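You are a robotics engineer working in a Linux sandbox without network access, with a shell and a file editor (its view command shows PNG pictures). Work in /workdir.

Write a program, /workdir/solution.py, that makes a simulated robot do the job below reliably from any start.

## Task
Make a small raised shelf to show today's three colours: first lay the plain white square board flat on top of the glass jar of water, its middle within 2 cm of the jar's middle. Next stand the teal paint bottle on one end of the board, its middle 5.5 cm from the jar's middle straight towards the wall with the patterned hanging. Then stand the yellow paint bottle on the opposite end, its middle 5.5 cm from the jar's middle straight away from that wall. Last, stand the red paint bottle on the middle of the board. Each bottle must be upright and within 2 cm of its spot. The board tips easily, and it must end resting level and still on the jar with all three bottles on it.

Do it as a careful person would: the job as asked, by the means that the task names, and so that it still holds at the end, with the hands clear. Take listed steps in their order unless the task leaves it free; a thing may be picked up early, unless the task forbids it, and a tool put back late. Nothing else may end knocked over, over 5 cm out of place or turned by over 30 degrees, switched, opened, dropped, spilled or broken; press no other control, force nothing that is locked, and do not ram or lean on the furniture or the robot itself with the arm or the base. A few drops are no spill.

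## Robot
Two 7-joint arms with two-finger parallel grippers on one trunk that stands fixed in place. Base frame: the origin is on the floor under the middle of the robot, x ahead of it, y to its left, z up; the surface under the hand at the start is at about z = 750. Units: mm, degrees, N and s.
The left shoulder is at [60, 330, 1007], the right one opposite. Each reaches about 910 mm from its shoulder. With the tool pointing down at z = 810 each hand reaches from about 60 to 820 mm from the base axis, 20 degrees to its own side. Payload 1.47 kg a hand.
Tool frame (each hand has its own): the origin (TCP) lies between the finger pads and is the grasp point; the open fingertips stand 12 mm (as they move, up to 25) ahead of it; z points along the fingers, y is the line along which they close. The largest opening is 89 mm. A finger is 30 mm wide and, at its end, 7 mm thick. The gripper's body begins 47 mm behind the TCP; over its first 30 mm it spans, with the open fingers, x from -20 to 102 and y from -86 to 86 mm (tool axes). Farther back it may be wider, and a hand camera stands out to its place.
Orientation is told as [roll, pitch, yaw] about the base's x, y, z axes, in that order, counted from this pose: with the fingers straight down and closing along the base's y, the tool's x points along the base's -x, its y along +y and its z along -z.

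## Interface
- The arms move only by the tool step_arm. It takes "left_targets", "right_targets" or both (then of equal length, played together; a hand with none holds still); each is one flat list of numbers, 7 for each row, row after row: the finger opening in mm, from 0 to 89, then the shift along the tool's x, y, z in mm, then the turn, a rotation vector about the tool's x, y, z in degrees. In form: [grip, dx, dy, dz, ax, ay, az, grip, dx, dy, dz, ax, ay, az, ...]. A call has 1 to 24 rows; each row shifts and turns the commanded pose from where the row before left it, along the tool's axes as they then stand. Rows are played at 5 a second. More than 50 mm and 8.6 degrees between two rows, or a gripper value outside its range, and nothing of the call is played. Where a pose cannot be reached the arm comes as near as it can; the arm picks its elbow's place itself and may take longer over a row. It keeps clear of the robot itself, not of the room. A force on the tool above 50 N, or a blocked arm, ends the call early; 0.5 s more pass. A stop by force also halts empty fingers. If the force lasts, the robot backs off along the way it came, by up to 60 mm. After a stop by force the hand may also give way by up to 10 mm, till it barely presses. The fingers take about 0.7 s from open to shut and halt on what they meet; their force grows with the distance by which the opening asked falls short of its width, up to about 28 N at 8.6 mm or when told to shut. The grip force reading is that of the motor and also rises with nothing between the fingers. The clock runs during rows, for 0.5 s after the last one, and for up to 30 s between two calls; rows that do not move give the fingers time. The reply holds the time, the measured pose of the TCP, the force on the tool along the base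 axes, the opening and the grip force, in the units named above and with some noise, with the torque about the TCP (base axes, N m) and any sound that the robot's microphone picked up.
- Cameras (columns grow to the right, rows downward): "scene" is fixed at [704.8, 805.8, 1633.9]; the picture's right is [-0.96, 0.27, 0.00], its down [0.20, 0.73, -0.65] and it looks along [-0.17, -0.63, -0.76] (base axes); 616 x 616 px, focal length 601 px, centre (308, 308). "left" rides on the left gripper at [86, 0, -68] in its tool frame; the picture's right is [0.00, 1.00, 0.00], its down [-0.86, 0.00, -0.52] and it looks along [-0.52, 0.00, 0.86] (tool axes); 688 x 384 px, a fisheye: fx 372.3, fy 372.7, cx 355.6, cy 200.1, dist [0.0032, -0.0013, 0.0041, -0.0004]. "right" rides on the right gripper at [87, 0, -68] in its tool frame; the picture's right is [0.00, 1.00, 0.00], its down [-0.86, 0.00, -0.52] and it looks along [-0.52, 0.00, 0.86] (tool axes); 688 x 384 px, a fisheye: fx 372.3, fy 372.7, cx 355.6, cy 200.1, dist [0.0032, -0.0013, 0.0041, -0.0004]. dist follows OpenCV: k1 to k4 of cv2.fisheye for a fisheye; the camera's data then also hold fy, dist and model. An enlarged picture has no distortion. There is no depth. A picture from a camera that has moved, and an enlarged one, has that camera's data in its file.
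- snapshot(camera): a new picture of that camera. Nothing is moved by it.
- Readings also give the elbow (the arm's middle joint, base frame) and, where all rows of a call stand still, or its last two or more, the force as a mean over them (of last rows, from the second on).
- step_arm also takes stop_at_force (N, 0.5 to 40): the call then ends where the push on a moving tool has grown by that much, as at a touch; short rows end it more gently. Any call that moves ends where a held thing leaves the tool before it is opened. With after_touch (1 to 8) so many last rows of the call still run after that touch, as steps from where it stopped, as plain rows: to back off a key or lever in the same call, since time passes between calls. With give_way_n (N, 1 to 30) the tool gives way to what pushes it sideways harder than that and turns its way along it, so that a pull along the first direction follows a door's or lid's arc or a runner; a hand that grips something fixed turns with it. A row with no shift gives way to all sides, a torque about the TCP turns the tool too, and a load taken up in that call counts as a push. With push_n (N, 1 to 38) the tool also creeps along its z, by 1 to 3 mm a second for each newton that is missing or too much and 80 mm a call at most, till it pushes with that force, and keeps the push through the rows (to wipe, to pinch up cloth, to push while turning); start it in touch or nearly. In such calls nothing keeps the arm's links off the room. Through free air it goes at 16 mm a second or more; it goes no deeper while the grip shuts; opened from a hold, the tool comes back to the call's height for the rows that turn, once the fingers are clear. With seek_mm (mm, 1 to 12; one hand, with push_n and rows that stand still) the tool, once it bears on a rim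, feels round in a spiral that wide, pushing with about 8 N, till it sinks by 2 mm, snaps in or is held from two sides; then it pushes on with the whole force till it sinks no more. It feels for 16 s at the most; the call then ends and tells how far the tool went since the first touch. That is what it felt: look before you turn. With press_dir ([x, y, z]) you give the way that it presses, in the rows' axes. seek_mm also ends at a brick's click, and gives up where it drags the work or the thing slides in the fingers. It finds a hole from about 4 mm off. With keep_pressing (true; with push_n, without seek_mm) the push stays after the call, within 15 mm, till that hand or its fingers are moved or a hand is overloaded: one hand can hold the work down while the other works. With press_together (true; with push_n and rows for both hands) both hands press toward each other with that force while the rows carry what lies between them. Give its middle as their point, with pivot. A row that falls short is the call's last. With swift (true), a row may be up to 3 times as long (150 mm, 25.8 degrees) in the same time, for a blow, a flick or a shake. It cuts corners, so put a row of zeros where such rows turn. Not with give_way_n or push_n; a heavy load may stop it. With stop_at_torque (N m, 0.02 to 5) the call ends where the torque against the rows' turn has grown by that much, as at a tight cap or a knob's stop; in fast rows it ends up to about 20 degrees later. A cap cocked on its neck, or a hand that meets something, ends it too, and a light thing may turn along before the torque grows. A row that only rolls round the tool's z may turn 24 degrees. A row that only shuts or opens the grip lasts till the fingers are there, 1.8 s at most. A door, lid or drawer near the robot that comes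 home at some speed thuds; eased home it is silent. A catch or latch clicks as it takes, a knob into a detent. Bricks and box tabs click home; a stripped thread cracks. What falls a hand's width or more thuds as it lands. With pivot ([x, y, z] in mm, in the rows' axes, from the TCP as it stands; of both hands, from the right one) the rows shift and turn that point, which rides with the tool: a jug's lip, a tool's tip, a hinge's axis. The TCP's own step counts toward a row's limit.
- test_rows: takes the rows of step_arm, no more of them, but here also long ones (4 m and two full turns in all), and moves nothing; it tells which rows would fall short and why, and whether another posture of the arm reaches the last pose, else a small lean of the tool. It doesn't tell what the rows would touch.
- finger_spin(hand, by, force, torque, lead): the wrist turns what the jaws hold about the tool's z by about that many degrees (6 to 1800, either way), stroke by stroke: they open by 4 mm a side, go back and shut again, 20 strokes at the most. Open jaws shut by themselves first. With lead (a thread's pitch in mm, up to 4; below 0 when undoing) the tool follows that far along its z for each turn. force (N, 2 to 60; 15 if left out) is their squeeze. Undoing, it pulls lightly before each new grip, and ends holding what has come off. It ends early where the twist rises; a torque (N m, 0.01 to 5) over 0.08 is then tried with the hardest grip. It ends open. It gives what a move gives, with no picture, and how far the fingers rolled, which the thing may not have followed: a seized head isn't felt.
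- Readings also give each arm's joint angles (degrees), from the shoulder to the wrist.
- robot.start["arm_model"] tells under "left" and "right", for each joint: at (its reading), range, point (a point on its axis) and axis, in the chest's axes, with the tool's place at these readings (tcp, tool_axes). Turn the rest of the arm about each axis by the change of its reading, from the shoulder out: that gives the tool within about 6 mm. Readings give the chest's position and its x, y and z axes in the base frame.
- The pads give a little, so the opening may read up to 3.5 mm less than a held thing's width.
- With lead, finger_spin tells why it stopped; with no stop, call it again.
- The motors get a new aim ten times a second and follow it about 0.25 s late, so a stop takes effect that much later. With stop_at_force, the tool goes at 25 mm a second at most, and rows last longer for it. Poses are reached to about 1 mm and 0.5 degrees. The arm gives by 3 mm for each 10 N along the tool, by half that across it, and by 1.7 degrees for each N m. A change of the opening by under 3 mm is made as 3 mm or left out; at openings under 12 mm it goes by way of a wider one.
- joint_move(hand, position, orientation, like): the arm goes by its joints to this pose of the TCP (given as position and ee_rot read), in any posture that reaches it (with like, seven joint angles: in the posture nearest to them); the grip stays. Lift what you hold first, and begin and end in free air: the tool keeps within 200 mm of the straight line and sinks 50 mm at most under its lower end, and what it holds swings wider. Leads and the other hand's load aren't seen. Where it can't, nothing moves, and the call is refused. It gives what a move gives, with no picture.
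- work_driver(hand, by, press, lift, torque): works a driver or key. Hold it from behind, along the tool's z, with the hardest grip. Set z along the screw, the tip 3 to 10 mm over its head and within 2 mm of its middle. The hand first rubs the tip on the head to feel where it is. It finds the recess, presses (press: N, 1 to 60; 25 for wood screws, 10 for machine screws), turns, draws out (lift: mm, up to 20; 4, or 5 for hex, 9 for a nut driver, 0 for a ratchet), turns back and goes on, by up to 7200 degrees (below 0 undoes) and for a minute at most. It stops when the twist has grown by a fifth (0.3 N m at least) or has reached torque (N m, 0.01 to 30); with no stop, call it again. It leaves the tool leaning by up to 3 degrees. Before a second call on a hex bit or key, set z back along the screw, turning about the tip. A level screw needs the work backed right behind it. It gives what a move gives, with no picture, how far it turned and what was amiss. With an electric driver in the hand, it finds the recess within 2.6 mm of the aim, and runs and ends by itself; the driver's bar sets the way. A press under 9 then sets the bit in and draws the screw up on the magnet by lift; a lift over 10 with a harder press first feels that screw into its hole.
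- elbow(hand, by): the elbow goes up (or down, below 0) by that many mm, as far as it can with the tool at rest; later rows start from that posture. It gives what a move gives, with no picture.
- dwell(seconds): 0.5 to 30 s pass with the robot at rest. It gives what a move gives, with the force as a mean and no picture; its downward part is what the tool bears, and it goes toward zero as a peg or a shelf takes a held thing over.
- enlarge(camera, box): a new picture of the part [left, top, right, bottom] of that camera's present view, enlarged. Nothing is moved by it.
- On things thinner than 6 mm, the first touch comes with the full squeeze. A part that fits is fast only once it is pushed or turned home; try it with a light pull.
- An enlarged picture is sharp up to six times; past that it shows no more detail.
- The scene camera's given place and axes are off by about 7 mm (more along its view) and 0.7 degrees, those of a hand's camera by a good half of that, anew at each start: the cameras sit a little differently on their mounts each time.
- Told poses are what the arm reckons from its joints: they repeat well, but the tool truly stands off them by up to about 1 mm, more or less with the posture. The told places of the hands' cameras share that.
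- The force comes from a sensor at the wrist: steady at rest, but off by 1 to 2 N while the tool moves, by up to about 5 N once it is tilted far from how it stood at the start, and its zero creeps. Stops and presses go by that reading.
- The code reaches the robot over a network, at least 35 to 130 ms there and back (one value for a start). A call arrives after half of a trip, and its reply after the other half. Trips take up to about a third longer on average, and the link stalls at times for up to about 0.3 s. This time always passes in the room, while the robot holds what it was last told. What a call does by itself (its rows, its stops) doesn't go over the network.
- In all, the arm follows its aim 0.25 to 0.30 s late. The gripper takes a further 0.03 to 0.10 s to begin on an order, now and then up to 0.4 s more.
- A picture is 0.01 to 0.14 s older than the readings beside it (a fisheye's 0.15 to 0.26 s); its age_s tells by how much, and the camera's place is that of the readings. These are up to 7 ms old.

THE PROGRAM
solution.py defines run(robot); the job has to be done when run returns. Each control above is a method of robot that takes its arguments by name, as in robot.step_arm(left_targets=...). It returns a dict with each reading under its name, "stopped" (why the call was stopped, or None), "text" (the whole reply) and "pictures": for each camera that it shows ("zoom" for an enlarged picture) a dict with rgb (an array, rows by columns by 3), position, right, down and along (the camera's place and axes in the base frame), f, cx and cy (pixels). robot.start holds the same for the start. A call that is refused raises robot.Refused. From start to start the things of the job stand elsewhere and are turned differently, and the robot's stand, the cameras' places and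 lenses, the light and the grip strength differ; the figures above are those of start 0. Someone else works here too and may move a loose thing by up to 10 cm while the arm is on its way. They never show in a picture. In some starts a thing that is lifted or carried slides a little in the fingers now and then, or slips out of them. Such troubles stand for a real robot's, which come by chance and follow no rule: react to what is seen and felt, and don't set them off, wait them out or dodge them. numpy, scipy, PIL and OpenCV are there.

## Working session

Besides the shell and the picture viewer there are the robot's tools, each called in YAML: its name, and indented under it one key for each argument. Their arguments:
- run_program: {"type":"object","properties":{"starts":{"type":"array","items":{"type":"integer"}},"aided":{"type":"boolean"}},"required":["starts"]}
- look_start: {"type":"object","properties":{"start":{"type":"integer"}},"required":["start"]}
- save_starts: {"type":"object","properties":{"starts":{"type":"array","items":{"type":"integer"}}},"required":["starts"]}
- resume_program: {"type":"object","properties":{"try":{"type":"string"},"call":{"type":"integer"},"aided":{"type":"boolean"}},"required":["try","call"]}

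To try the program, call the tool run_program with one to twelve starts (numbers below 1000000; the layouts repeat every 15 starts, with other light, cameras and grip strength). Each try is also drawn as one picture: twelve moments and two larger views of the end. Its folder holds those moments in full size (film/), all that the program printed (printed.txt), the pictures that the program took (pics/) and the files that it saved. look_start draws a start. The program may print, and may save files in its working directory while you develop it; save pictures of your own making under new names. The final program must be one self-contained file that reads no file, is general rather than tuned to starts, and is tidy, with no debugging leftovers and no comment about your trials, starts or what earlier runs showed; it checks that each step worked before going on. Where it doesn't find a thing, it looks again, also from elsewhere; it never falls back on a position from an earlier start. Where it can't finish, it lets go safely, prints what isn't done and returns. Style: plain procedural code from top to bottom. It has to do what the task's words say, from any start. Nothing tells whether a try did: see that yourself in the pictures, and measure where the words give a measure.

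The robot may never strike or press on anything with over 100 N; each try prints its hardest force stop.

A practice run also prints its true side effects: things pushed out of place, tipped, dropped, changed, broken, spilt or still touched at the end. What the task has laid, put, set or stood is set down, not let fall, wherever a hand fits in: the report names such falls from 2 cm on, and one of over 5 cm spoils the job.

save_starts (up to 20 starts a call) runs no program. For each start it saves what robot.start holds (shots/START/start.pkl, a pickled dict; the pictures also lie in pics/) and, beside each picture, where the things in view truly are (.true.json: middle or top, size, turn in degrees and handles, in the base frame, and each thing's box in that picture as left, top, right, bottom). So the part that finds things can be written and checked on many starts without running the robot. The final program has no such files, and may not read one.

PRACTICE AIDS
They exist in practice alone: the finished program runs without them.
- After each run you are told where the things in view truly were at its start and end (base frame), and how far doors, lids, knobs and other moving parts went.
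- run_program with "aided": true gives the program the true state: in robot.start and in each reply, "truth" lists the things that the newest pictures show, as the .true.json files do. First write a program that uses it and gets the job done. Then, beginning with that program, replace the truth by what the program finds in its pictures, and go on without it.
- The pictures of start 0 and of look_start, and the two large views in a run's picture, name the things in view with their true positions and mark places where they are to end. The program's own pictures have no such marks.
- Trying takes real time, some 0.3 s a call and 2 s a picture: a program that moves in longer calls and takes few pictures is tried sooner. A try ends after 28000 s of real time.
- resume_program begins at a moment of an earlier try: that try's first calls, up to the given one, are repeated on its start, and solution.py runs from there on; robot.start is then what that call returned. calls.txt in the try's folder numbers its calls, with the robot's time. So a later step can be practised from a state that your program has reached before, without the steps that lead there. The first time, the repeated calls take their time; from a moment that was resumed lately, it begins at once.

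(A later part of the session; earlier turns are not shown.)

```bash
cd /workdir && cat src/a_head.py src/b_arm.py src/c_cam.py
```

```text
"""Lay the white board on the water jar and stand three paint bottles on it.

The board is wider than the jaws, so it is slid part way over a free edge of
the table and pinched by its faces.  Units: mm, degrees, N; base frame.
"""
from itertools import combinations, product
from types import SimpleNamespace

import cv2
import numpy as np
from scipy import ndimage
from scipy.optimize import least_squares
from scipy.spatial.transform import Rotation

HANDS = ("left", "right")
SIDE = {"left": 1, "right": -1}
UP = np.array([0.0, 0.0, 1.0])
FINGERS_DOWN = np.diag([-1.0, 1.0, -1.0])

TABLE_Z = 750.0
BOARD_HALF, BOARD_THICK = 75.0, 4.0
JAR_RADIUS, JAR_HEIGHT = 38.0, 92.0
BOTTLE_RADIUS, BOTTLE_HEIGHT = 16.5, 98.0
BOARD_Z = TABLE_Z + BOARD_THICK / 2
SHELF_Z = TABLE_Z + JAR_HEIGHT + BOARD_THICK
CANVAS_Z, CLUTTER_Z = TABLE_Z + 15.0, TABLE_Z + 45.0

# How far from the jar's middle, towards the wall, each thing belongs.
SPOTS = {"board": 0.0, "teal": 55.0, "yellow": -55.0, "red": 0.0}
# The teal bottle stands alone at first. These few millimetres keep the board well from tipping then.
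LEEWAY = {"board": -5.0, "teal": -7.0, "yellow": -1.0, "red": -4.0}

world = SimpleNamespace()


class Trouble(Exception):
    """A step did not work; the text says which."""


# ---------------------------------------------------------------- geometry

def unit(v):
    return v / (np.linalg.norm(v, axis=-1, keepdims=True) + 1e-12)


def heading(angle):
    return np.array([np.cos(np.radians(angle)), np.sin(np.radians(angle)), 0.0])


def bearing(v):
    return np.degrees(np.arctan2(v[1], v[0]))


def at_height(p, z):
    return np.array([p[0], p[1], z], float)


def apart(a, b):
    return float(np.hypot(a[0] - b[0], a[1] - b[1]))


def lean_of(axis):
    return np.degrees(np.arccos(np.clip(axis[2], -1, 1)))


def turn(axis, angle):
    return Rotation.from_euler(axis, angle, degrees=True).as_matrix()


def righting(axis):
    """The shortest turn that sets this axis upright."""
    return Rotation.from_rotvec(unit(np.cross(axis, UP)) * lean_of(axis), degrees=True).as_matrix()


def aim(yaw, tilt, roll):
    """Tool axes with the fingers leaning by tilt towards yaw; roll 180 puts the camera on top."""
    return turn("z", yaw) @ turn("y", -tilt) @ FINGERS_DOWN @ turn("z", roll)


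def moved(pose, way):
    return pose[0] + way, pose[1]


def between(a, b, share):
    """The pose that lies this share of the way from pose a to pose b."""
    swing = Rotation.from_matrix(np.swapaxes(a[1], -1, -2) @ b[1]).as_rotvec()
    return a[0] + (b[0] - a[0]) * share, a[1] @ Rotation.from_rotvec(swing * share).as_matrix()


# ---------------------------------------------------------------- model of the arms

def forward(hand, joints):
    """Tool places, tool axes, joint points and joint axes for rows of joint angles."""
    model = world.arm_model[hand]
    rot = np.tile(np.array(world.reading["chest axes"], float).T, (len(joints), 1, 1))
    shift = np.tile(np.array(world.reading["chest position"], float), (len(joints), 1))
    points, axes = [], []
    for axis, point, angle in zip(unit(np.array(model["axis"])), np.array(model["point"]),
                                  np.radians(joints - model["at"]).T):
        points.append(rot @ point + shift)
        axes.append(rot @ axis)
        step = Rotation.from_rotvec(np.outer(angle, axis)).as_matrix()
        shift = points[-1] - rot @ step @ point
        rot = rot @ step
    return (rot @ np.array(model["tcp"]) + shift, rot @ np.array(model["tool_axes"]).T,
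            np.stack(points, 1), np.stack(axes, 1))


def inverse(hand, places, rots, joints, rounds):
    """Joint angles near the given ones that reach the poses, and which of them do."""
    low, high = np.array(world.arm_model[hand]["range"]).T + [[3], [-3]]
    for left in range(rounds, -1, -1):
        place, rot, points, axes = forward(hand, joints)
        miss = np.hstack([(places - place) / 300, Rotation.from_matrix(rots @ rot.transpose(0, 2, 1)).as_rotvec()])
        if left == 0:
            return joints, np.linalg.norm(miss, axis=1) < 0.01
        jacobian = np.concatenate([np.cross(axes, place[:, None] - points) / 300, axes], 2).transpose(0, 2, 1)
        ease = 0.08 * (left > 2) * ((low + high - 2 * joints) / (high - low)) ** 5
        miss -= (jacobian @ ease[..., None])[..., 0]
        pull = np.linalg.solve(jacobian @ jacobian.transpose(0, 2, 1) + 1e-3 * np.eye(6), miss[..., None])
        step = np.degrees((jacobian.transpose(0, 2, 1) @ pull)[..., 0] + ease)
        step *= np.minimum(1, 25 / (np.abs(step).max(1, keepdims=True) + 1e-9))
        joints = np.clip(joints + step, low, high)


def tip_length(opening):
    """How far the fingertips stand ahead of the TCP."""
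    return np.interp(opening, [0, 25, 50, 70, 89], [25, 25, 23, 19, 12])


def hand_spheres(opening):
    """Spheres (x, y, z, radius) in the tool frame that cover the gripper; the first 16 are the finger ends."""
    tip, pad = tip_length(opening), opening / 2
    spheres = [(x, s * (pad + r), tip - back, r) for s in (-1, 1) for x in (-10, 10)
               for back, r in ((5, 4.5), (15, 6), (27, 7), (39, 7))]
    for s in (-1, 1):
        spheres += [(0, s * (pad + 13), tip - 52, 14), (0, s * (pad + 28), tip - 75, 15),
                    (0, s * 34, -66, 21), (0, s * 24, -92, 30)]
    spheres += [(0, 0, -66, 21), (0, 0, -122, 45), (0, 0, -165, 48), (-36, 0, -102, 26),
                (87, 0, -78, 24), (60, 0, -108, 14)]
    return np.array(spheres, float)


def arm_spheres(hand, joints, opening):
    """Centres and radii of spheres over the gripper, the wrist, the forearm and the elbow, in this order."""
    place, rot, points, axes = forward(hand, joints)
    gripper = hand_spheres(opening)
    elbow, wrist = points[:, 3], points[:, 4]
    forearm = axes[:, 4] * ((elbow - wrist) * axes[:, 4]).sum(1, keepdims=True)
    links = [place - 205 * rot[..., 2], place - 245 * rot[..., 2]]
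    links += [wrist + share * forearm for share in (0, 0.2, 0.4, 0.6, 0.8, 1)] + [elbow, points[:, 2]]
    centres = np.concatenate([place[:, None] + gripper[:, :3] @ rot.transpose(0, 2, 1), np.stack(links, 1)], 1)
    return centres, np.r_[gripper[:, 3], 50, 50, np.full(8, 62.0)]


def post_gap(points, place, radius, top):
    """Distance from points to an upright cylinder."""
    out = np.hypot(points[..., 0] - place[0], points[..., 1] - place[1]) - radius
    over = points[..., 2] - top
    return np.where(out > 0, np.hypot(out, np.maximum(over, 0)), np.maximum(out, over))


def clearance(hand, joints, opening, posts, touching=False, clutter_z=CLUTTER_Z):
    """Least gap between the arm and the room, the robot and the posts; the links need more, the fingers less."""
    centres, radii = arm_spheres(hand, joints, opening)
    x, y, z = np.moveaxis(centres, -1, 0)
    gap = surface_gap(centres, clutter_z)
    if touching:
        gap[:, :16] = 1e3
    for post in posts:
        gap = np.minimum(gap, post_gap(centres, *post))
    plate = np.linalg.norm(np.maximum([np.abs(x - 20) - 150, np.abs(y) - 465, z - 742], 0), axis=0)
    gap = np.minimum(gap, np.minimum(plate, post_gap(centres, (-70, 0), 25, 2000)))
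    for name in HANDS:
        part = slice(0, -4 if name == hand else None)
        gap[:, part] = np.minimum(gap[:, part], post_gap(centres[:, part], shoulder(name), 70, 1075))
    other = other_hand(hand)
    for centre, radius in zip(*spheres_now(other, 0 if world.held and world.held.hand == other else 16)):
        gap = np.minimum(gap, np.linalg.norm(centres - centre, axis=-1) - radius - 15 * (radius > 10))
    return ((gap - radii - 20 * (radii > 49)) * np.where(radii < 10, 2, 1)).min(1)


def spheres_now(hand, first=0):
    centres, radii = arm_spheres(hand, joints_of(hand)[None], world.reading[hand + "_width"])
    return centres[0, first:], radii[first:]


def shoulder(hand):
    return np.array(world.arm_model[hand]["point"][0]) + world.reading["chest position"]


def other_hand(hand):
    return HANDS[1 - HANDS.index(hand)]


def standing_posts(but=None):
    """The jar, the shelf and the bottles, as upright cylinders (place, radius, top)."""
    posts = [(foot + axis * height, BOTTLE_RADIUS, foot[2] + axis[2] * BOTTLE_HEIGHT + (1 - axis[2]) * BOTTLE_RADIUS)
             for paint, (foot, axis) in world.bottles.items() if paint != but
             for height in ((0,) if lean_of(axis) < 10 else (12, 49, 86))]
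    if world.jar is not None:
        posts.append((world.jar, JAR_RADIUS, TABLE_Z + JAR_HEIGHT))
    if world.shelf is not None:
        posts.append((world.shelf[:3], BOARD_HALF * 2 ** 0.5, SHELF_Z))
    return posts


def rank_routes(hand, routes, opening, posts, joints=None, **allowance):
    """Try each route (a list of tool poses) from several postures.

    Returns (cost, route number, first joints, last joints) for those that are clear, the best first.
    When the same trouble keeps coming up, the costs are shuffled a little so that other ways get their turn.
    """
    if joints is None:
        seeds = [joints_of(hand)] + [
            np.array([SIDE[hand] * swing, lean, -SIDE[hand] * swing, 100, twist, bend, spin])
            for (swing, lean), (twist, bend), spin
            in product([(0, 10), (70, -30), (-70, 50)], [(0, 60), (90, 40), (-90, 40)], [-100, 100])]
    else:
        seeds = [joints]
    if not routes:
        return []
    places, rots = (np.array([[pose[part] for pose in route] for route in routes]) for part in (0, 1))
    in_reach = np.linalg.norm(places - 215 * rots[..., 2] - shoulder(hand), axis=-1).max(1) < 800
    if not in_reach.any():
        return []
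    number = np.repeat(np.flatnonzero(in_reach), len(seeds))
    first = now = np.tile(seeds, (in_reach.sum(), 1))
    low, high = np.array(world.arm_model[hand]["range"]).T
    gap, slack, strain = (np.full(len(now), value) for value in (1e3, 1e3, 0.0))
    stages = [(0, 1.0)] + [(k, share) for k in range(1, len(routes[0])) for share in (0.25, 0.5, 0.75, 1.0)]
    for k, share in stages:
        ends = [(places[number, end], rots[number, end]) for end in (max(k - 1, 0), k)]
        new, good = inverse(hand, *between(*ends, share), now, 8 if k else 40)
        if k:
            good &= np.abs(new - now).max(1) < 70
        else:
            first = new
        gap = np.minimum(gap, clearance(hand, new, opening, posts, **allowance))
        slack = np.minimum(slack, np.minimum(np.minimum(new - low, high - new).min(1), new[:, 3] - 38))
        points = forward(hand, new)[2]
        strain = np.maximum(strain, np.maximum(1150 - points[:, 3, 2], 0) / 150
                            + np.maximum(12 - np.abs(new[:, 5]), 0) / 15)
        good &= (gap > 4) & (slack > -8)
        number, first, now, gap, slack, strain = (v[good] for v in (number, first, new, gap, slack, strain))
        if not len(number):
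            return []
    cost = (40 / (np.minimum(gap, 50) + 3) + np.maximum(25 - slack, 0) / 10 + strain
            + np.abs(first - joints_of(hand)).sum(1) / 400 + world.variety * world.dice.random(len(gap)))
    return [(cost[i], number[i], first[i], now[i]) for i in np.argsort(cost)]


# ---------------------------------------------------------------- moving

def note(reply):
    world.reading.update(reply)
    return reply


def joints_of(hand):
    return np.array(world.reading[hand + "_joint angles"], float)


def pose_of(hand):
    rot = Rotation.from_euler("xyz", world.reading[hand + "_ee_rot"], degrees=True).as_matrix()
    return np.array(world.reading[hand + "_position"], float), rot @ FINGERS_DOWN


def rows_through(hand, poses, step, swing=7.0):
    """Rows that lead straight from pose to pose, beginning where the hand stands."""
    rows, last = [], pose_of(hand)
    for pose in poses:
        way = pose[0] - last[0]
        twist = Rotation.from_matrix(last[1].T @ pose[1]).as_rotvec(degrees=True)
        count = int(max(np.linalg.norm(way) / step, np.linalg.norm(twist) / swing)) + 1
        for k in range(count):
            rows.append([world.opening[hand], *between(last, pose, k / count)[1].T @ way / count, *twist / count])
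        last = pose
    return rows


def targets(hand, rows):
    return {hand + "_targets": [float(value) for row in rows for value in row]}


def glide(hand, poses, step=35.0, **options):
    """Move straight through the poses; returns why the move stopped early, or None."""
    rows = rows_through(hand, poses, step) + [[world.opening[hand]] + [0] * 6]
    for start in range(0, len(rows), 24):
        reply = note(world.robot.step_arm(**targets(hand, rows[start:start + 24]), **options))
        if reply["stopped"]:
            return reply["stopped"]
    return None


def shift(hand, way, step=25.0, **options):
    return glide(hand, [moved(pose_of(hand), way)], step, **options)


def approach(hand, poses, force):
    """Move slowly through the poses, ready to stop at a touch; tells whether the hand got through."""
    for pose in poses:
        last = None
        while glide(hand, [pose], 15, stop_at_force=force):
            print('  touch', (pose_of(hand)[0] - pose[0]).round(1), world.reading[hand + "_wrist_force"])  # DBG
            if last is not None and np.linalg.norm(pose_of(hand)[0] - last) < 5:
                return False
            last = pose_of(hand)[0]
    return True


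def feel_down(hand, height, force):
    """Lower the hand till it bears on something, which is expected with the TCP at this height."""
    last = None
    for _ in range(5):
        if not shift(hand, (height - 8 - pose_of(hand)[0][2]) * UP, 2.0, stop_at_force=force):
            return False
        now = pose_of(hand)[0][2]
        print('  felt', round(now - height, 1), world.reading[hand + "_wrist_force"])  # DBG
        if now < height + 3 or (last is not None and last - now < 1.5):
            return True
        last = now
    return False


def set_fingers(hand, *openings):
    """Go through these openings, one row each, and return the width that is reached."""
    if openings == (world.opening[hand],):
        return world.reading[hand + "_width"]
    world.opening[hand] = openings[-1]
    rows = [[opening] + [0] * 6 for opening in openings + openings[-1:]]
    note(world.robot.step_arm(**targets(hand, rows)))
    return world.reading[hand + "_width"]


def can_glide(hand, poses):
    rows = rows_through(hand, poses, 400.0, 60.0)
    return "fall short" not in world.robot.test_rows(**targets(hand, rows))["text"]


def swing_to(hand, pose, joints):
    """Go by the joints to a pose in free air, if the way there is clear."""
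    way = np.linspace(joints_of(hand), joints, 24)
    gaps = clearance(hand, way, world.opening[hand], standing_posts())
    if gaps.min() < min(25, gaps[0] - 2, gaps[-1] - 2):
        return False
    orientation = Rotation.from_matrix(pose[1] @ FINGERS_DOWN).as_euler("xyz", degrees=True)
    try:
        note(world.robot.joint_move(hand=hand, position=pose[0].tolist(), orientation=orientation.tolist(),
                                    like=joints.tolist()))
    except world.robot.Refused as e:
        print('refused', e)  # DBG
        return False
    return np.linalg.norm(pose_of(hand)[0] - pose[0]) < 10


def enter_route(hand, routes, ranking):
    """Bring the hand to the head of the best route that the robot can follow; returns its number."""
    for attempt in range(2):
        tried = []
        for cost, number, joints, _ in ranking:
            if len(tried) == 8:
                break
            if any(number == n and np.abs(joints - q).max() < 30 for n, q in tried):
                continue
            tried.append((number, joints))
            route = routes[number]
            if swing_to(hand, route[0], joints) and (len(route) == 1 or can_glide(hand, route[1:])):
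                print('enter', hand, number, round(cost, 2), np.round(joints), 'tries', attempt, len(tried))  # DBG
                return number
        if attempt == 0 and ranking:
            park(hand, by_detour=False)
    return None


def park(hand, by_detour=True):
    """Fold the hand away, high up before its own shoulder."""
    place = at_height(shoulder(hand), 1090) + [290, 90 * SIDE[hand], 0]
    if np.linalg.norm(pose_of(hand)[0] - place) < 20:
        return
    routes = [[(place, aim(15 * SIDE[hand], 10, roll))] for roll in (90, 135, 180, 225, 270)]
    for _ in range(3 if by_detour else 1):
        for _, number, joints, _ in rank_routes(hand, routes, world.opening[hand], standing_posts())[:20]:
            if swing_to(hand, routes[number][0], joints):
                return
        here = pose_of(hand)[0]
        shift(hand, 70 * UP + 0.2 * (place - here), stop_at_force=15)



def take_hold(hand, name, point, direction):
    """Note a point and a direction of the held thing in the tool's frame."""
    place, rot = pose_of(hand)
    world.held = SimpleNamespace(hand=hand, name=name, point=(point - place) @ rot, direction=direction @ rot)


def held_thing(hand):
    place, rot = pose_of(hand)
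    return place + rot @ world.held.point, rot @ world.held.direction


def check_hold(hand):
    if world.reading[hand + "_width"] < (1.5 if world.held.name == "board" else 18):
        name, world.held = world.held.name, None
        raise Trouble(f"the {name} slipped out of the fingers")


def carry(hand, poses, step, **options):
    stopped = glide(hand, poses, step, **options)
    if stopped:
        print('carry stopped', stopped, world.reading[hand + "_width"], pose_of(hand)[0], world.reading["clock"])  # DBG
        rest()
    check_hold(hand)
    if stopped:
        raise Trouble(f"the {world.held.name} could not be carried on")


def let_go(hand, *openings):
    set_fingers(hand, *openings)
    world.held = None


# ---------------------------------------------------------------- cameras

def make_view(camera, picture):
    """A picture with its camera's data, and for each pixel how far it can see before an arm is in the way."""
    view = SimpleNamespace(
        camera=camera, rgb=picture["rgb"][..., :3].astype(np.float32), dist=picture.get("dist"),
        told_eye=np.array(picture["position"], float),
        told_axes=Rotation.from_matrix(np.column_stack([picture[k] for k in ("right", "down", "along")])).as_matrix(),
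        focal=np.array([picture["f"], picture.get("fy", picture["f"])]),
        centre=np.array([picture["cx"], picture["cy"]]) - 0.5)
    view.whiteness, view.shares = np.log(view.rgb.min(2) + 15), {}
    correct(view)
    view.sight = np.pad(np.full(np.array(view.rgb.shape[:2]) - 2, 5000, np.float32), 1)
    for hand in HANDS:
        centres, radii = spheres_now(hand)
        ahead = (radii < 16) & (np.linalg.norm(centres - view.eye, axis=1) > 60) | (hand != camera)
        view = behind_spheres(view, centres[ahead], 1.15 * radii[ahead] + 4)
    return view


def all_rays(view):
    rows, columns = view.rgb.shape[:2]
    return rays_of(view, np.stack(np.meshgrid(np.arange(columns), np.arange(rows)), -1)).astype(np.float32)


def behind_spheres(view, centres, radii):
    """A copy of the view in which these spheres hide what lies behind them."""
    rays, sight = all_rays(view), view.sight.copy()
    for way, radius in zip((centres - view.eye).astype(np.float32), radii):
        reach = np.linalg.norm(way)
        sight[(rays @ way > np.sqrt(max(reach ** 2 - radius ** 2, 0))) & (sight > reach)] = reach
    return SimpleNamespace(**{**vars(view), "sight": sight})


def behind_board(view, board):
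    """A copy of the view in which the board hides what lies behind it."""
    rays = all_rays(view)
    reach = (board[2] - view.eye[2]) / (rays[..., 2] + 1e-6)
    hit = (reach > 0) & (square_gap(view.eye + reach[..., None] * rays, board) < 8)
    sight = np.where(hit, np.minimum(view.sight, reach - 10), view.sight)
    return SimpleNamespace(**{**vars(view), "sight": sight.astype(np.float32)})


def correct(view):
    """Apply what is known of how the camera sits on its mount."""
    error = world.mount_error[view.camera]
    view.eye = view.told_eye + view.told_axes @ error[:3]
    view.axes = view.told_axes @ Rotation.from_rotvec(error[3:], degrees=True).as_matrix()


def snap(camera):
    return make_view(camera, world.robot.snapshot(camera=camera)["pictures"][camera])


def zoom_on(place, half):
    """An enlarged part of the scene camera's picture around the place, as a list of one view or of none."""
    scene = world.scene
    middle, size = pixels_of(scene, place), np.array(scene.rgb.shape[1::-1])
    if (middle < 0).any() or (middle > size).any():
        return []
    span = int(min(2 * half * scene.focal[0] / np.linalg.norm(place - scene.eye), size.min()))
    corner = np.clip(middle - span / 2, 0, size - span).astype(int)
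    reply = world.robot.enlarge(camera="scene", box=[*corner.tolist(), *(corner + span).tolist()])
    return [make_view("scene", reply["pictures"]["zoom"])]


def bent(view, angle):
    return angle * np.polyval([*view.dist[::-1], 1], angle ** 2)


def pixels_of(view, points):
    local = (points - view.eye) @ view.axes
    if view.dist is None:
        flat = local[..., :2] / np.maximum(local[..., 2:], 1e-3)
    else:
        radius = np.linalg.norm(local[..., :2], axis=-1, keepdims=True) + 1e-9
        flat = local[..., :2] / radius * bent(view, np.minimum(np.arctan2(radius, local[..., 2:]), 1.5))
    return view.centre + view.focal * flat


def rays_of(view, pixels):
    flat = (pixels - view.centre) / view.focal
    radius = np.linalg.norm(flat, axis=-1, keepdims=True) + 1e-9
    angle = np.arctan(radius) if view.dist is None else 2 * radius - bent(view, radius)
    return np.concatenate([flat / radius * np.sin(angle), np.cos(angle)], -1) @ view.axes.T


def sample(view, image, points, blend=cv2.INTER_LINEAR):
    """Values of an image of this view at points of the room; 0 outside the picture."""
    pixels = pixels_of(view, points).astype(np.float32).reshape(-1, points.shape[-2], 2)
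    return cv2.remap(image, pixels, None, blend).reshape(points.shape[:-1] + image.shape[2:])


def shows(view, points, steepness=-1.0):
    """Which points are in the picture, not hidden, and looked down on at least this steeply (a sine)."""
    way = view.eye - points
    reach = np.linalg.norm(way, axis=-1)
    return (sample(view, view.sight, points, cv2.INTER_NEAREST) > reach) & (way[..., 2] > steepness * reach)


def level_grid(centre, half, cell, z, yaw=0.0):
    """A square of points at height z; the first index runs along yaw, the second to its left."""
    steps = np.arange(-half, half + cell / 2, cell)
    return at_height(centre, z) + steps[:, None, None] * heading(yaw) + steps[None, :, None] * heading(yaw + 90)


def view_pose(hand, eye, target, spin):
    """The tool pose whose camera looks from eye at target, with the fingers on the side of bearing spin."""
    along = unit(target - eye)
    right = unit(np.cross(heading(spin), along))
    offset, axes = world.mount[hand]
    rot = np.column_stack([right, np.cross(along, right), along]) @ axes.T
    return eye - rot @ offset, rot


def features(view):
    """SIFT features of the picture and of its copy laid flat on the table: [(rays, descriptors)] * 2."""
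    grey = cv2.createCLAHE(3.0, (8, 8)).apply(view.rgb.mean(2).astype(np.uint8))
    grid = level_grid((650, 0), 600, 1.5, TABLE_Z)
    found = []
    for image, mask in ((grey, view.sight > 3000), (sample(view, grey, grid), shows(view, grid, 0.45))):
        mask = cv2.erode(mask.astype(np.uint8), np.ones((13, 13), np.uint8))
        keys, descriptors = cv2.SIFT_create(1500, contrastThreshold=0.02, enable_precise_upscale=True
                                            ).detectAndCompute(image, mask)
        pixels = np.array([key.pt for key in keys]).reshape(-1, 2)
        if image is grey:
            rays = rays_of(view, pixels)
        else:
            rays = unit(grid[0, 0] + 1.5 * pixels[:, ::-1] @ np.eye(2, 3) - view.eye)
        found.append((rays, unit(descriptors) if keys else np.zeros((0, 128))))
    return found


def meet(eye_a, ray_a, eye_b, ray_b):
    """Where pairs of rays come nearest, by what angle (radians) they miss, and the nearer range."""
    normal, base = np.cross(ray_a, ray_b), eye_b - eye_a
    size = (normal ** 2).sum(-1) + 1e-9
    range_a = (np.cross(base, ray_b) * normal).sum(-1) / size
    range_b = (np.cross(base, ray_a) * normal).sum(-1) / size
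    point = (eye_a + ray_a * range_a[:, None] + eye_b + ray_b * range_b[:, None]) / 2
    miss = (base * normal).sum(-1) / np.sqrt(size * (range_a ** 2 + range_b ** 2 + 1))
    return point, miss, np.minimum(range_a, range_b)


def match_views(views):
    """Pairs of rays that show the same feature: their view numbers and their directions in the camera's axes."""
    found = [features(view) for view in views]
    numbers, directions = [], []
    for (a, b), kind in product(combinations(range(len(views)), 2), range(2)):
        (rays_a, keys_a), (rays_b, keys_b) = found[a][kind], found[b][kind]
        base = views[b].eye - views[a].eye
        if min(len(rays_a), len(rays_b)) < 10 or np.linalg.norm(base) < 80:
            continue
        unlike = np.sqrt(np.maximum(2 - 2 * keys_a @ keys_b.T, 0))
        unlike[np.abs(unit(np.cross(rays_a, base)) @ rays_b.T) > 0.06] = 0.8
        best, two = unlike.argmin(1), np.partition(unlike, 1, axis=1)[:, :2]
        _, miss, reach = meet(views[a].eye, rays_a, views[b].eye, rays_b[best])
        good = ((two[:, 0] < 0.7 * two[:, 1]) & (two[:, 0] < 0.45) & (unlike.argmin(0)[best] == np.arange(len(best)))
                & (np.abs(miss) < 0.04) & (reach > 150) & (reach < 1600))
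        for i in np.flatnonzero(good)[:200]:
            numbers.append((a, b))
            directions.append((rays_a[i] @ views[a].axes, rays_b[best[i]] @ views[b].axes))
    return np.array(numbers), np.array(directions)


def calibrate(views):
    """Find each camera's mounting error from features that the views share; returns those features' places."""
    numbers, directions = match_views(views)
    if len(numbers) < 100:
        raise Trouble("the pictures share too few features")
    cameras = list(world.mount_error)
    spread = np.array([[7] * 3 + [0.7] * 3 if name == "scene" else [4] * 3 + [0.4] * 3 for name in cameras]).ravel()

    def triangulate(errors):
        world.mount_error.update(zip(cameras, errors.reshape(-1, 6)))
        for view in views:
            correct(view)
        eyes = np.array([view.eye for view in views])[numbers]
        rays = (np.array([view.axes for view in views])[numbers] @ directions[..., None])[..., 0]
        return meet(eyes[:, 0], rays[:, 0], eyes[:, 1], rays[:, 1])

    errors = np.zeros(len(spread))
    for scale in (0.01, 0.003, 0.001):
        errors = least_squares(lambda e: np.r_[triangulate(e)[1] / scale, e / spread], errors,
                               loss="cauchy", x_scale=spread, max_nfev=15).x
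    points, miss, _ = triangulate(errors)
    return points[np.abs(miss) < 0.002]


def find_wall(points):
    """The level direction towards the upright plane that bears most features, and its distance; or None."""
    high = points[points[:, 2] > TABLE_Z + 60]
    count, normal, distance = 0, None, 0
    for yaw in range(-180, 180):
        counts = np.convolve(np.histogram(high @ heading(yaw), np.arange(400, 2000, 10))[0], np.ones(5), "same")
        if counts.max() > count:
            count, normal, distance = counts.max(), heading(yaw), 405 + 10 * counts.argmax()
    if count < 60:
        return None
    for _ in range(3):
        inliers = high[np.abs(high @ normal - distance) < 45]
        spread, axes = np.linalg.eigh(np.cov(inliers[:, :2].T))
        normal = at_height(axes[:, 0] * np.sign(axes[:, 0] @ normal[:2]), 0)
        distance = np.median(inliers @ normal)
    print('wall', count, len(high), np.sqrt(spread).round())  # DBG
    return (normal, distance) if spread[1] > 100 ** 2 else None
```

```bash
cd /workdir && cat src/d_map.py src/e_find.py src/f_look.py
```

```text
# ---------------------------------------------------------------- the table

def blur(image, sigma):
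    return cv2.GaussianBlur(image, (0, 0), sigma)


def warmth(view):
    """Log of red over blue: high on wood, about 0 on the board and low on glass."""
    return np.log((view.rgb[..., 0] + 6) / (view.rgb[..., 2] + 6))


def median_seen(views, images, grid, steepness=0.45):
    """For each point the median of what the views show there (NaN if none does), and how many do."""
    seen = np.array([shows(view, grid, steepness) for view in views])
    values = np.sort(np.where(seen, [sample(v, image, grid) for v, image in zip(views, images)], np.nan), 0)
    count = seen.sum(0)
    return np.take_along_axis(values, np.maximum(count - 1, 0)[None] // 2, 0)[0], count


def grain_agreement(views, grid):
    """How well the views' fine textures agree on the grid: high on the table top, about 0 beside it."""
    total, squares, count = np.zeros((3,) + grid.shape[:2], np.float32)
    for view in views:
        seen = cv2.erode(shows(view, grid, 0.5).astype(np.uint8), np.ones((9, 9), np.uint8))
        light = np.log(sample(view, blur(view.rgb.mean(2), 0.7), grid) + 8)
        grain = blur(light, 1) - blur(light, 3)
        grain *= seen / np.sqrt(blur(grain ** 2, 4) + 1e-5)
        total, squares, count = total + grain, squares + grain ** 2, count + seen
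    return blur(total ** 2 - squares, 4) / blur(count * (count - 1) + 0.01, 4), count


def sharpen_edge(views, middle, inward, half_length):
    """Shift and turn a guessed table edge to where the views from over the table see a step in brightness."""
    views = [view for view in views if (view.eye - middle) @ heading(inward) > 0] or views
    along = np.linspace(-half_length, half_length, 80)[:, None]
    across = np.arange(-30.0, 56.0)[:, None, None]
    lights = [np.log(view.rgb.mean(2) + 8) for view in views]
    best = (0, middle, inward)
    for yaw in inward + np.arange(-4, 4.1, 0.25):
        points = middle + along * heading(yaw + 90) + across * heading(yaw)
        strength = np.zeros(len(across) - 4)
        for view, light in zip(views, lights):
            seen = shows(view, points, 0.45).all(0)
            if seen.sum() > 25:
                light = sample(view, light, points)[:, seen]
                strength += np.abs(np.median(light[4:] - light[:-4], 1)) * seen.sum()
        if strength.max() > best[0]:
            best = (strength.max(), middle + across[strength.argmax() + 2, 0] * heading(yaw), yaw)
    return best[1:]


def map_table(views):
    """Find the table's front edge, its right end, the open bay beside that end, and the colour of its wood."""
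    yaw = bearing(world.wallward)
    grid = level_grid((600, 0), 700, 2, TABLE_Z, yaw)
    agreement, count = grain_agreement(views, grid)
    warm = median_seen(views, [warmth(view) for view in views], grid)[0]
    known = (count >= 3) & (grid[..., 0] > 185)
    world.wood = float(np.median(warm[known & (agreement > 0.5)]))
    wooden = warm > 0.62 * world.wood
    top = np.where(known & wooden, np.clip(agreement - 0.25, -0.2, 0.2), 0)
    corners = cv2.boxFilter(top, -1, (200, 130), anchor=(0, 0), borderType=cv2.BORDER_CONSTANT)
    corners -= np.roll(cv2.boxFilter(top, -1, (200, 20), anchor=(0, 0), borderType=cv2.BORDER_CONSTANT), 20, 0) / 2
    corners -= np.roll(cv2.boxFilter(top, -1, (40, 130), anchor=(0, 0), borderType=cv2.BORDER_CONSTANT), 40, 1) / 2
    row, column = np.unravel_index(corners.argmax(), corners.shape)
    print('corner', corners.max().round(3), round(world.wood, 2))  # DBG
    if corners.max() < 0.12:
        raise Trouble("the table's edges were not found")
    corner = grid[row, column]
    front, yaw = sharpen_edge(views, corner + 330 * heading(yaw + 90), yaw, 300)
    end, _ = sharpen_edge(views, corner + 150 * heading(yaw), yaw + 90, 130)
    world.wallward, world.leftward = heading(yaw), heading(yaw + 90)
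    world.corner = at_height((front @ world.wallward) * world.wallward + (end @ world.leftward) * world.leftward, TABLE_Z)
    bay = (blur(agreement, 3) > 0.35) | ~wooden
    blocked = (bay & known)[row + 75:, max(column - 125, 0):column - 15].mean(1) > 0.3
    world.bay_depth = 140 + 2 * int(np.argmax(np.r_[blocked, True]))


def off_table(points, margin=0):
    """Which points lie before the table's front edge or over the bay, these being moved in by the margin."""
    depth, width = np.moveaxis(table_axes(points), -1, 0)
    return (depth < margin) | ((width < margin) & (depth < world.bay_depth))


def map_clutter(views):
    """Map what lies on the table apart from the things of the job; what was not seen counts as clutter."""
    cells = level_grid(world.corner, 1100, 4, TABLE_Z, bearing(world.wallward))
    centres = np.vstack([world.jar + np.outer([15, 46, 77], UP), bottle_spheres(None)[0]])
    views = [behind_spheres(view, centres, np.where(np.arange(len(centres)) < 3, 46, 24)) for view in views]
    warm = median_seen(views, [warmth(view) for view in views], cells)[0]
    bare = (warm > 0.62 * world.wood) | (square_gap(cells, world.board) < 12)
    for place, radius, top in standing_posts():
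        bare |= post_gap(cells, place, radius, top) < np.where(np.isnan(warm), 45, 14)
    clutter = ~off_table(cells, 10) & ~(bare & (table_axes(cells)[..., 1] >= 0))
    world.to_clutter = 4 * ndimage.distance_transform_edt(~ndimage.binary_opening(clutter, np.ones((2, 2))))
    world.to_table = 4 * ndimage.distance_transform_edt(off_table(cells))


def table_point(depth, width):
    return world.corner + np.multiply.outer(depth, world.wallward) + np.multiply.outer(width, world.leftward)


def table_axes(points):
    """How far points lie behind the table's front edge and to the left of its right end."""
    return (points - world.corner) @ np.column_stack([world.wallward, world.leftward])


def cell_value(field, points):
    index = np.moveaxis(table_axes(points) + 1100, -1, 0) / 4
    return ndimage.map_coordinates(field, index, order=1, mode="nearest")


def surface_gap(centres, clutter_z):
    """Distance from an arm's spheres to the table, the wall and the clutter (taken as taller for the links)."""
    z = centres[..., 2]
    if world.to_table is None:
        return np.minimum(z - 880, 850 - centres[..., 0])
    tops = TABLE_Z + (clutter_z - TABLE_Z) * np.repeat([1, 1.7, 3.9], [z.shape[1] - 10, 4, 6])
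    gap = world.wall_distance - 40 - centres @ world.wallward
    for field, top in ((world.to_table, TABLE_Z), (world.to_clutter, tops)):
        gap = np.minimum(gap, np.hypot(cell_value(field, centres), np.maximum(z - top, 0)))
    return gap


# ---------------------------------------------------------------- finding the things

PAINTS = {"teal": ((0.16, 0.66, 0.73), 0.31), "yellow": ((0.79, 0.61, 0.03), 0.13), "red": ((0.98, 0.12, 0.17), 0.24)}
# Parts of a bottle: radius, lower end, upper end, and whether it is a solid rather than a band.
BODY, CAP = (BOTTLE_RADIUS, 0, 73, True), (14, 75, BOTTLE_HEIGHT, True)
LABEL, COLOUR_BAND = (BOTTLE_RADIUS, 5, 35, False), (BOTTLE_RADIUS, 35, 73, False)


def outline_contrast(view, image, points, tangents, outward, probe):
    """Image value just inside minus just outside the outlines (one a row), and a weight for each point.

    The weight is 0 for a hidden point, and less for a far one or where the outline is seen end on.
    """
    across = np.cross(tangents, unit(points - view.eye))
    out = unit(across) * probe * np.sign((outward * across).sum(-1, keepdims=True))
    inner, outer = sample(view, image, np.stack([points - out, points + out]))
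    weight = np.minimum(1, 2 * np.linalg.norm(across, axis=-1)) * min(1, 450 / np.linalg.norm(points[0, 0] - view.eye))
    return inner - outer, weight * (shows(view, points - out) & shows(view, points + out))


def cylinder_outline(view, feet, axes, radius, low, high, solid):
    """Points, tangents and outward directions of the outlines of solid cylinders or of bands around them."""
    way = view.eye - feet
    level = (way * axes).sum(-1, keepdims=True)
    facing = way - level * axes
    limit = np.arccos(np.minimum(radius / (np.linalg.norm(facing, axis=-1, keepdims=True) + 1e-6), 1))
    facing = unit(facing + 1e-6)[:, None]
    sideways = np.cross(axes[:, None], facing)
    share = np.tile(np.linspace(-0.9, 0.9, 12), 2)
    far_side = np.repeat(np.hstack([level < low, level > high]) & solid, 12, axis=1)
    spans = np.where(far_side, np.pi - limit, limit)
    angles = np.hstack([np.pi * far_side + spans * share, limit * np.repeat([1, -1], 12)])[..., None]
    heights = np.r_[np.repeat([low, high], 12), (low + high + share * (high - low)) / 2]
    radial = np.cos(angles) * facing + np.sin(angles) * sideways
    tangents = np.cos(angles) * sideways - np.sin(angles) * facing
    tangents[:, :24] *= spans[..., None]
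    tangents[:, 24:] = axes[:, None]
    ends = np.repeat([-1, 1, 0, 0], 12)[:, None]
    outward = axes[:, None] * ends + radial * (solid | (ends == 0))
    return feet[:, None] + axes[:, None] * heights[:, None] + radius * radial, tangents, outward


def mean_seen(parts, least):
    """Weighted mean of the contrasts of several outlines; less weight than least counts against it."""
    return sum((step * seen).sum(1) for step, seen in parts) / np.maximum(sum(s.sum(1) for _, s in parts), least)


def climb(score, start, steps):
    """Search around start, in ever finer steps, for the values with the best score(values, probe)."""
    moves = np.array(list(product(*[(0, -step, step) if step else (0,) for step in steps])))
    best = np.array(start, float)
    for scale, probe in ((1, 5), (0.5, 3), (0.25, 2), (0.1, 1.5)):
        for _ in range(8):
            choice = score(best + scale * moves, probe).argmax()
            best = best + scale * moves[choice]
            if choice == 0:
                break
    return score(best[None], 3)[0], best


def peaks(field, grid, count, size):
    """The places of the highest local maxima of a field over the table."""
    field = np.nan_to_num(field) * ~off_table(grid, -25)
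    rows, columns = np.nonzero((field == ndimage.maximum_filter(field, size)) & (field > 0))
    places = []
    for k in np.argsort(-field[rows, columns]):
        if all(apart(grid[rows[k], columns[k]], place) > 20 for place in places):
            places.append(grid[rows[k], columns[k]])
        if len(places) == count:
            break
    return places


def nearest_views(views, place, count=4):
    """The views that show this place from nearest by."""
    showing = [view for view in views if shows(view, level_grid(place, 60, 30, place[2])).mean() > 0.3]
    return sorted(showing or views, key=lambda view: np.linalg.norm(view.eye - place))[:count]


def search_grid(z, near):
    return level_grid((620, 0), 700, 4, z) if near is None else level_grid(near, 200, 4, z)


def white_level(view, image, points):
    """About the brightest that the image shows at these points; a window elsewhere in it counts for little."""
    values = sample(view, image, points)[shows(view, points, 0.2)]
    return np.percentile(np.r_[values, 0], 97).clip(0.3 * np.percentile(image, 99))


def fit_board(views, guess, steps):
    """Fit a level square (x, y, z, yaw) to the views; the score is about 1 for the plain board."""
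    views = nearest_views(views, np.array(guess[:3]))
    around = level_grid(guess, 130, 8, guess[2])
    blues = [view.rgb[..., 2] / white_level(view, view.rgb[..., 2], around) for view in views]
    side, share = np.repeat(np.arange(4) * 90, 14), np.tile(np.linspace(-68, 68, 14), 4)

    def score(values, probe):
        angles = np.radians(values[:, 3:] + side)
        normals = np.stack([np.cos(angles), np.sin(angles), 0 * angles], -1)
        tangents = np.cross(UP, normals)
        rim = values[:, None, :3] + BOARD_HALF * normals + share[:, None] * tangents
        parts = []
        for view, blue in zip(views, blues):
            points = rim - UP * BOARD_THICK / 2 * np.sign(((view.eye - rim) * normals).sum(-1, keepdims=True))
            step, seen = outline_contrast(view, blue, points, tangents, normals + points - rim, probe)
            parts.append((np.tanh(step / 0.6) / 0.8, seen * (unit(view.eye - rim)[..., 2] > 0.3)))
        return mean_seen(parts, 14)

    return climb(score, guess, steps)


def find_board(views, heights, near=None):
    """The plain square board as (x, y, z, yaw), lying level at one of these heights; or None."""
    pales = [(np.abs(warmth(v)) < 0.35) & (v.rgb.min(2) > 0.45 * white_level(v, v.rgb.max(2), search_grid(BOARD_Z, near)))
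             for v in views]
    best = (0.6, None)
    for z in heights:
        grid = search_grid(z, near)
        pale = median_seen(views, [mask.astype(np.float32) for mask in pales], grid, 0.3)[0]
        plain = cv2.boxFilter(np.nan_to_num(pale, nan=0.6), -1, (25, 25)) - 0.75
        for place, yaw in product(peaks(blur(plain, 3), grid, 5, 15), (0, 30, 60)):
            score, board = fit_board(views, [*place, yaw], (8, 8, 0, 8))
            inside = np.nan_to_num(pale, nan=1)[square_gap(grid, board) < -10]
            if score > best[0] and inside.size and inside.mean() > 0.93 - 0.2 * (z > CLUTTER_Z):
                best = (score, board)
    print('board', np.round(best[0], 2), best[1])  # DBG
    return best[1]


def fit_shelf(views):
    """The board, if it still lies level on the jar about where it was; or None."""
    views = [behind_spheres(view, *bottle_spheres(None)) for view in views]
    score, board = fit_board(views, [*world.shelf[:2], SHELF_Z - BOARD_THICK / 2, world.shelf[3]], (6, 6, 0, 5))
    print('shelf', round(score, 2), (board - world.shelf).round(1))  # DBG
    return board if score > 0.4 else None


def square_gap(points, board):
    """Level distance from points to the board's outline; below 0 inside."""
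    local = np.abs((points - board[:3]) @ turn("z", board[3])[:, :2]) - BOARD_HALF
    return np.linalg.norm(np.maximum(local, 0), axis=-1) + np.minimum(local.max(-1), 0)


def jar_score(views):
    """A score for places of the jar: the glass is cooler in colour than wood, and darker or lighter than the rest."""
    images = [np.dstack([-warmth(view), np.log(view.rgb.mean(2) + 10)]) for view in views]

    def score(feet, probe):
        parts = []
        for view, image in zip(views, images):
            outline = cylinder_outline(view, feet, 0 * feet + UP, JAR_RADIUS, 1, JAR_HEIGHT - 1, True)
            step, seen = outline_contrast(view, image, *outline, probe)
            parts.append((np.clip(step[..., 0], 0, 1) + 0.5 * np.minimum(np.abs(step[..., 1]), 0.4), seen))
        return mean_seen(parts, 14)

    return score


def find_jar(views, near=None):
    """The middle of the jar's foot, or None; it takes less to confirm it where it was last seen."""
    grid = search_grid(TABLE_Z, near)[::2, ::2]
    rough, field = jar_score(views), np.zeros(grid.shape[:2])
    for row, on_table in enumerate(~off_table(grid)):
        if on_table.any():
            field[row, on_table] = rough(grid[row, on_table], 7)
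    best = (0.6, None)
    for place in peaks(field, grid, 6, 5):
        score, foot = climb(jar_score(nearest_views(views, place + JAR_HEIGHT / 2 * UP)), place, (6, 6, 0))
        print('   jar?', round(score, 2), foot[:2])  # DBG
        score += 0.25 * (world.jar is not None and apart(foot, world.jar) < 10)
        best = max(best, (score, foot), key=lambda fit: fit[0])
    print('jar', round(best[0], 2))  # DBG
    return best[1]


def paint_share(view, paint):
    """How much of each pixel has the colour of this paint."""
    if paint not in view.shares:
        colour, spread = PAINTS[paint]
        unlike = np.linalg.norm(unit(view.rgb + 2) - colour, axis=-1)
        lit = np.clip(view.rgb.max(2) / 12 - 1.5, 0, 1)
        view.shares[paint] = (lit * np.clip(1.4 - unlike / spread, 0, 1)).astype(np.float32)
    return view.shares[paint]


def bottle_spheres(but):
    """Centres and radii of spheres that cover the bottles which stand or lie about, except this one."""
    centres = [foot + height * axis for paint, (foot, axis) in world.bottles.items() if paint != but
               for height in range(13, 90, 18)]
    return np.reshape(centres, (-1, 3)), np.full(len(centres), BOTTLE_RADIUS + 4)


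def bottle_match(views, paint, feet, axes, probe):
    """How well bottles at these places match the views: by their band of colour, and by their white cap and label."""
    bands, whites = [], []
    for view in views:
        axis = unit(axes.mean(0))
        aslant = np.clip(4 * np.linalg.norm(np.cross(unit(view.eye - feet.mean(0) - 50 * axis), axis)) - 1, 0, 1)
        outline = cylinder_outline(view, feet, axes, *COLOUR_BAND)
        step, seen = outline_contrast(view, paint_share(view, paint), *outline, probe)
        bands.append((step, seen * aslant))
        for shape, weight in ((CAP, 1), (LABEL, aslant)):
            step, seen = outline_contrast(view, view.whiteness, *cylinder_outline(view, feet, axes, *shape), probe)
            whites.append((np.clip(step, 0, 1), seen * weight))
    return mean_seen(bands, 12), mean_seen(whites, 12)


def bottle_score(views, paint, feet, axes, probe):
    band, white = bottle_match(views, paint, feet, axes, probe)
    return band * (0.5 + 0.7 * white)


def foot_and_axis(values):
    """Feet and axes of bottles told by (x, y, z of the middle, yaw, lean towards yaw)."""
    axes = Rotation.from_euler("yz", values[..., [4, 3]], degrees=True).apply(UP)
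    return values[..., :3] - BOTTLE_HEIGHT / 2 * axes, axes


def fit_bottle(views, paint, guess, steps):
    views = nearest_views(views, np.array(guess[:3]))
    return climb(lambda values, probe: bottle_score(views, paint, *foot_and_axis(values), probe), guess, steps)


def confirm_bottle(views, paint, foot, axis):
    """How far the bottle is from where it was thought to be, seen even from straight above; None if it is gone."""
    def score(shifts, probe):
        return sum(bottle_match(views, paint, foot + shifts, 0 * shifts + axis, probe))

    match, error = climb(score, np.zeros(3), (4, 4, 0))
    print('confirm', paint, round(match, 2), error)  # DBG
    return error if match > 0.6 and np.linalg.norm(error) < 9 else None


def fit_held_bottle(views, paint, pose, foot, axis):
    """The foot and the axis of a bottle between the pads, which may have slid or swung from these; or None.

    The fingers hide much of its colour, so edges of any kind count too, and a big change needs clear evidence.
    """
    views = [behind_spheres(view, *bottle_spheres(paint)) for view in views]
    lights = [np.log(blur(view.rgb, 0.8) + 10) for view in views]
    across, pads = pose[1][:, 1], pose[0] + 15 * pose[1][:, 2]

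    def bottles(values):
        swing = Rotation.from_rotvec(np.outer(values[:, 2], across), degrees=True)
        axes = swing.apply(axis)
        slide = values[:, :1] * np.cross(across, axes) + values[:, 1:2] * axes + values[:, 3:] * across
        return pads + swing.apply(foot - pads) + slide, axes

    def score(values, probe):
        placed, edges = bottles(values), []
        for (view, light), shape in product(zip(views, lights), (BODY, CAP)):
            step, seen = outline_contrast(view, light, *cylinder_outline(view, *placed, *shape), probe)
            edges.append((np.tanh(np.linalg.norm(step, axis=-1) / 0.4), seen))
        change = np.log1p(((values / [6, 8, 6, 4]) ** 2).sum(1))
        return bottle_score(views, paint, *placed, probe) + mean_seen(edges, 24) - 0.06 * change

    grid = np.array(list(product(range(-12, 13, 6), range(-36, 19, 6), range(-32, 33, 8), [0])), float)
    fits = [climb(score, start, (3, 3, 4, 2)) for start in (np.zeros(4), *grid[np.argsort(-score(grid, 6))[:2]])]
    match, values = max(fits, key=lambda fit: fit[0])
    print('in hand', paint, round(match, 2), values)  # DBG
    feet, axes = bottles(values[None] * [1, 1, 1, 0])
    return (feet[0], axes[0]) if match > 0.6 else None


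def find_bottle(views, paint, near=None):
    """The bottle's foot and axis, whether it stands or lies, on the table, a canvas or the shelf; or None."""
    views = [behind_spheres(view, *bottle_spheres(paint)) for view in views]
    shares = [paint_share(view, paint) for view in views]
    score, best = 0, None
    for base, lean in ((TABLE_Z, 0), (SHELF_Z, 0), (CANVAS_Z, 0), (TABLE_Z, 90), (CANVAS_Z, 90)):
        grid = search_grid(base + (BOTTLE_RADIUS if lean else BOTTLE_HEIGHT / 2), near)
        seen = [shows(view, grid).astype(np.float32) for view in views]
        field = sum(sample(v, share, grid) * s for v, share, s in zip(views, shares, seen)) / (sum(seen) + 0.5)
        for place, yaw in product(peaks(blur(field, 2) - 0.15, grid, 3, 9), range(0, 360, 45) if lean else [0]):
            match, values = fit_bottle(views, paint, [*place, yaw, lean], (6, 6, 0, 12 * (lean > 0), 0))
            if match > score * (1.15 if base == CANVAS_Z else 1):
                score, best = match, values
        if score > 0.45 and base == CANVAS_Z:
            break
    if best is not None and best[4]:
        score, best = fit_bottle(views, paint, best, (4, 4, 5, 6, 5))
    print(paint, np.round(score, 2), best)  # DBG
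    return foot_and_axis(best) if score > 0.25 else None


# ---------------------------------------------------------------- looking

SURVEY = [((370, 300, 1230), (400, 250, 750), 180), ((640, 260, 1230), (720, 230, 750), 180),
          ((480, 30, 1230), (560, 100, 750), 100), ((300, 330, 1200), (650, 200, 750), 25),
          ((380, 120, 1180), (1000, 120, 880), 0), ((400, 320, 1130), (1000, 200, 880), 5)]


def survey(extra):
    """Look over the table and the wall with both hands, from places shifted by extra; returns the views."""
    views = []
    for hand in HANDS:
        park(hand)
    for hand in HANDS:
        mirror = np.array([1.0, SIDE[hand], 1.0])
        set_fingers(hand, 89)
        for eye, target, spin in SURVEY:
            routes = [[view_pose(hand, mirror * eye + extra, mirror * target + 3 * extra, SIDE[hand] * spin + more)]
                      for more in (0, -15, 15)]
            if enter_route(hand, routes, rank_routes(hand, routes, 89, standing_posts())) is not None:
                rest()
                views.append(snap(hand))
        if world.jar is not None:
            watch(hand, at_height(world.jar, SHELF_Z), 25, world.leftward)
            rest()
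            views.append(snap(hand))
        park(hand)
    return views


def rest():
    note(world.robot.dwell(seconds=0.5))


def hidden_share(hand, eye, place, paint):
    """How much of a bottle's room around the place the other arm and the other bottles hide from this eye."""
    centres, radii = map(np.concatenate, zip(spheres_now(other_hand(hand)), bottle_spheres(paint)))
    ways = place + np.array(list(product((-15, 15), (-15, 15), (-40, -15, 15, 40)))) - eye
    along = (centres - eye) @ unit(ways).T
    near = ((centres - eye) ** 2).sum(1)[:, None] - along ** 2 < radii[:, None] ** 2
    return (near & (along < np.linalg.norm(ways, axis=1))).any(0).mean()


def watch(hand, place, slope, along=UP, paint=None):
    """Bring the hand's camera to where it looks down on the place at this slope, at best along the given line."""
    offset, axes = world.mount[hand]
    routes, costs = [], []
    for yaw, spin in product(range(0, 360, 20), (0, 90, 180, 270)):
        camera = aim(yaw, 90 - slope, spin)
        eye, rot = place - (330 + slope) * camera[:, 2], camera @ axes.T
        routes.append([(eye - rot @ offset, rot)])
        costs.append(6 * hidden_share(hand, eye, place, paint) - 1.5 * abs(heading(yaw) @ along))
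    posts = [(foot, radius + 40, top + 30) for foot, radius, top in standing_posts()]
    enter_route(hand, routes, sorted(rank_routes(hand, routes, 89, posts), key=lambda r: r[0] + costs[r[1]]))
    set_fingers(hand, 89)


def glance(place, half=170):
    """New views of the place from every camera that faces it."""
    rest()
    views = zoom_on(place, half)
    for hand in HANDS:
        tcp, rot = pose_of(hand)
        offset, axes = world.mount[hand]
        way = (place - tcp - rot @ offset) @ rot @ axes
        if np.linalg.norm(way) < 700 and abs(way[0]) < 1.2 * way[2] and abs(way[1]) < 0.7 * way[2]:
            views.append(snap(hand))
    dbg_views(views)  # DBG
    return views


def need(found, name):
    if found is None:
        raise Trouble(f"the {name} was not found")
    return found


def locate_things(views):
    """Find the jar, the board and the three bottles anywhere in these views."""
    world.board = None if world.shelf is None else fit_shelf(views)
    if world.board is None:
        world.board = need(find_board(views, (BOARD_Z, SHELF_Z - BOARD_THICK / 2)), "board")
    world.shelf = world.board if world.board[2] > CLUTTER_Z else None
    world.jar = need(find_jar([behind_board(view, world.board) for view in views], world.shelf), "jar")
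    world.bottles = {paint: need(find_bottle(views, paint), paint + " bottle") for paint in PAINTS}
    dbg_state()  # DBG
    map_clutter(views)


def study_room():
    """Calibrate the cameras, find the wall and the table's edges, and locate the things."""
    views = []
    for extra in ((0, 0, 0), (-30, 50, 0), (-30, -50, 0)):
        earlier, views = views, survey(np.array(extra))
        rest()
        world.scene = snap("scene")
        try:
            if world.corner is None:
                points = calibrate(earlier + views + [world.scene])
                world.wallward, world.wall_distance = need(find_wall(points), "wall with the hanging")
                map_table(earlier + views)
            return locate_things(views)
        except Trouble as trouble:
            print(f"Looking again: {trouble}.")
    raise Trouble("the things could not be found from anywhere")
```

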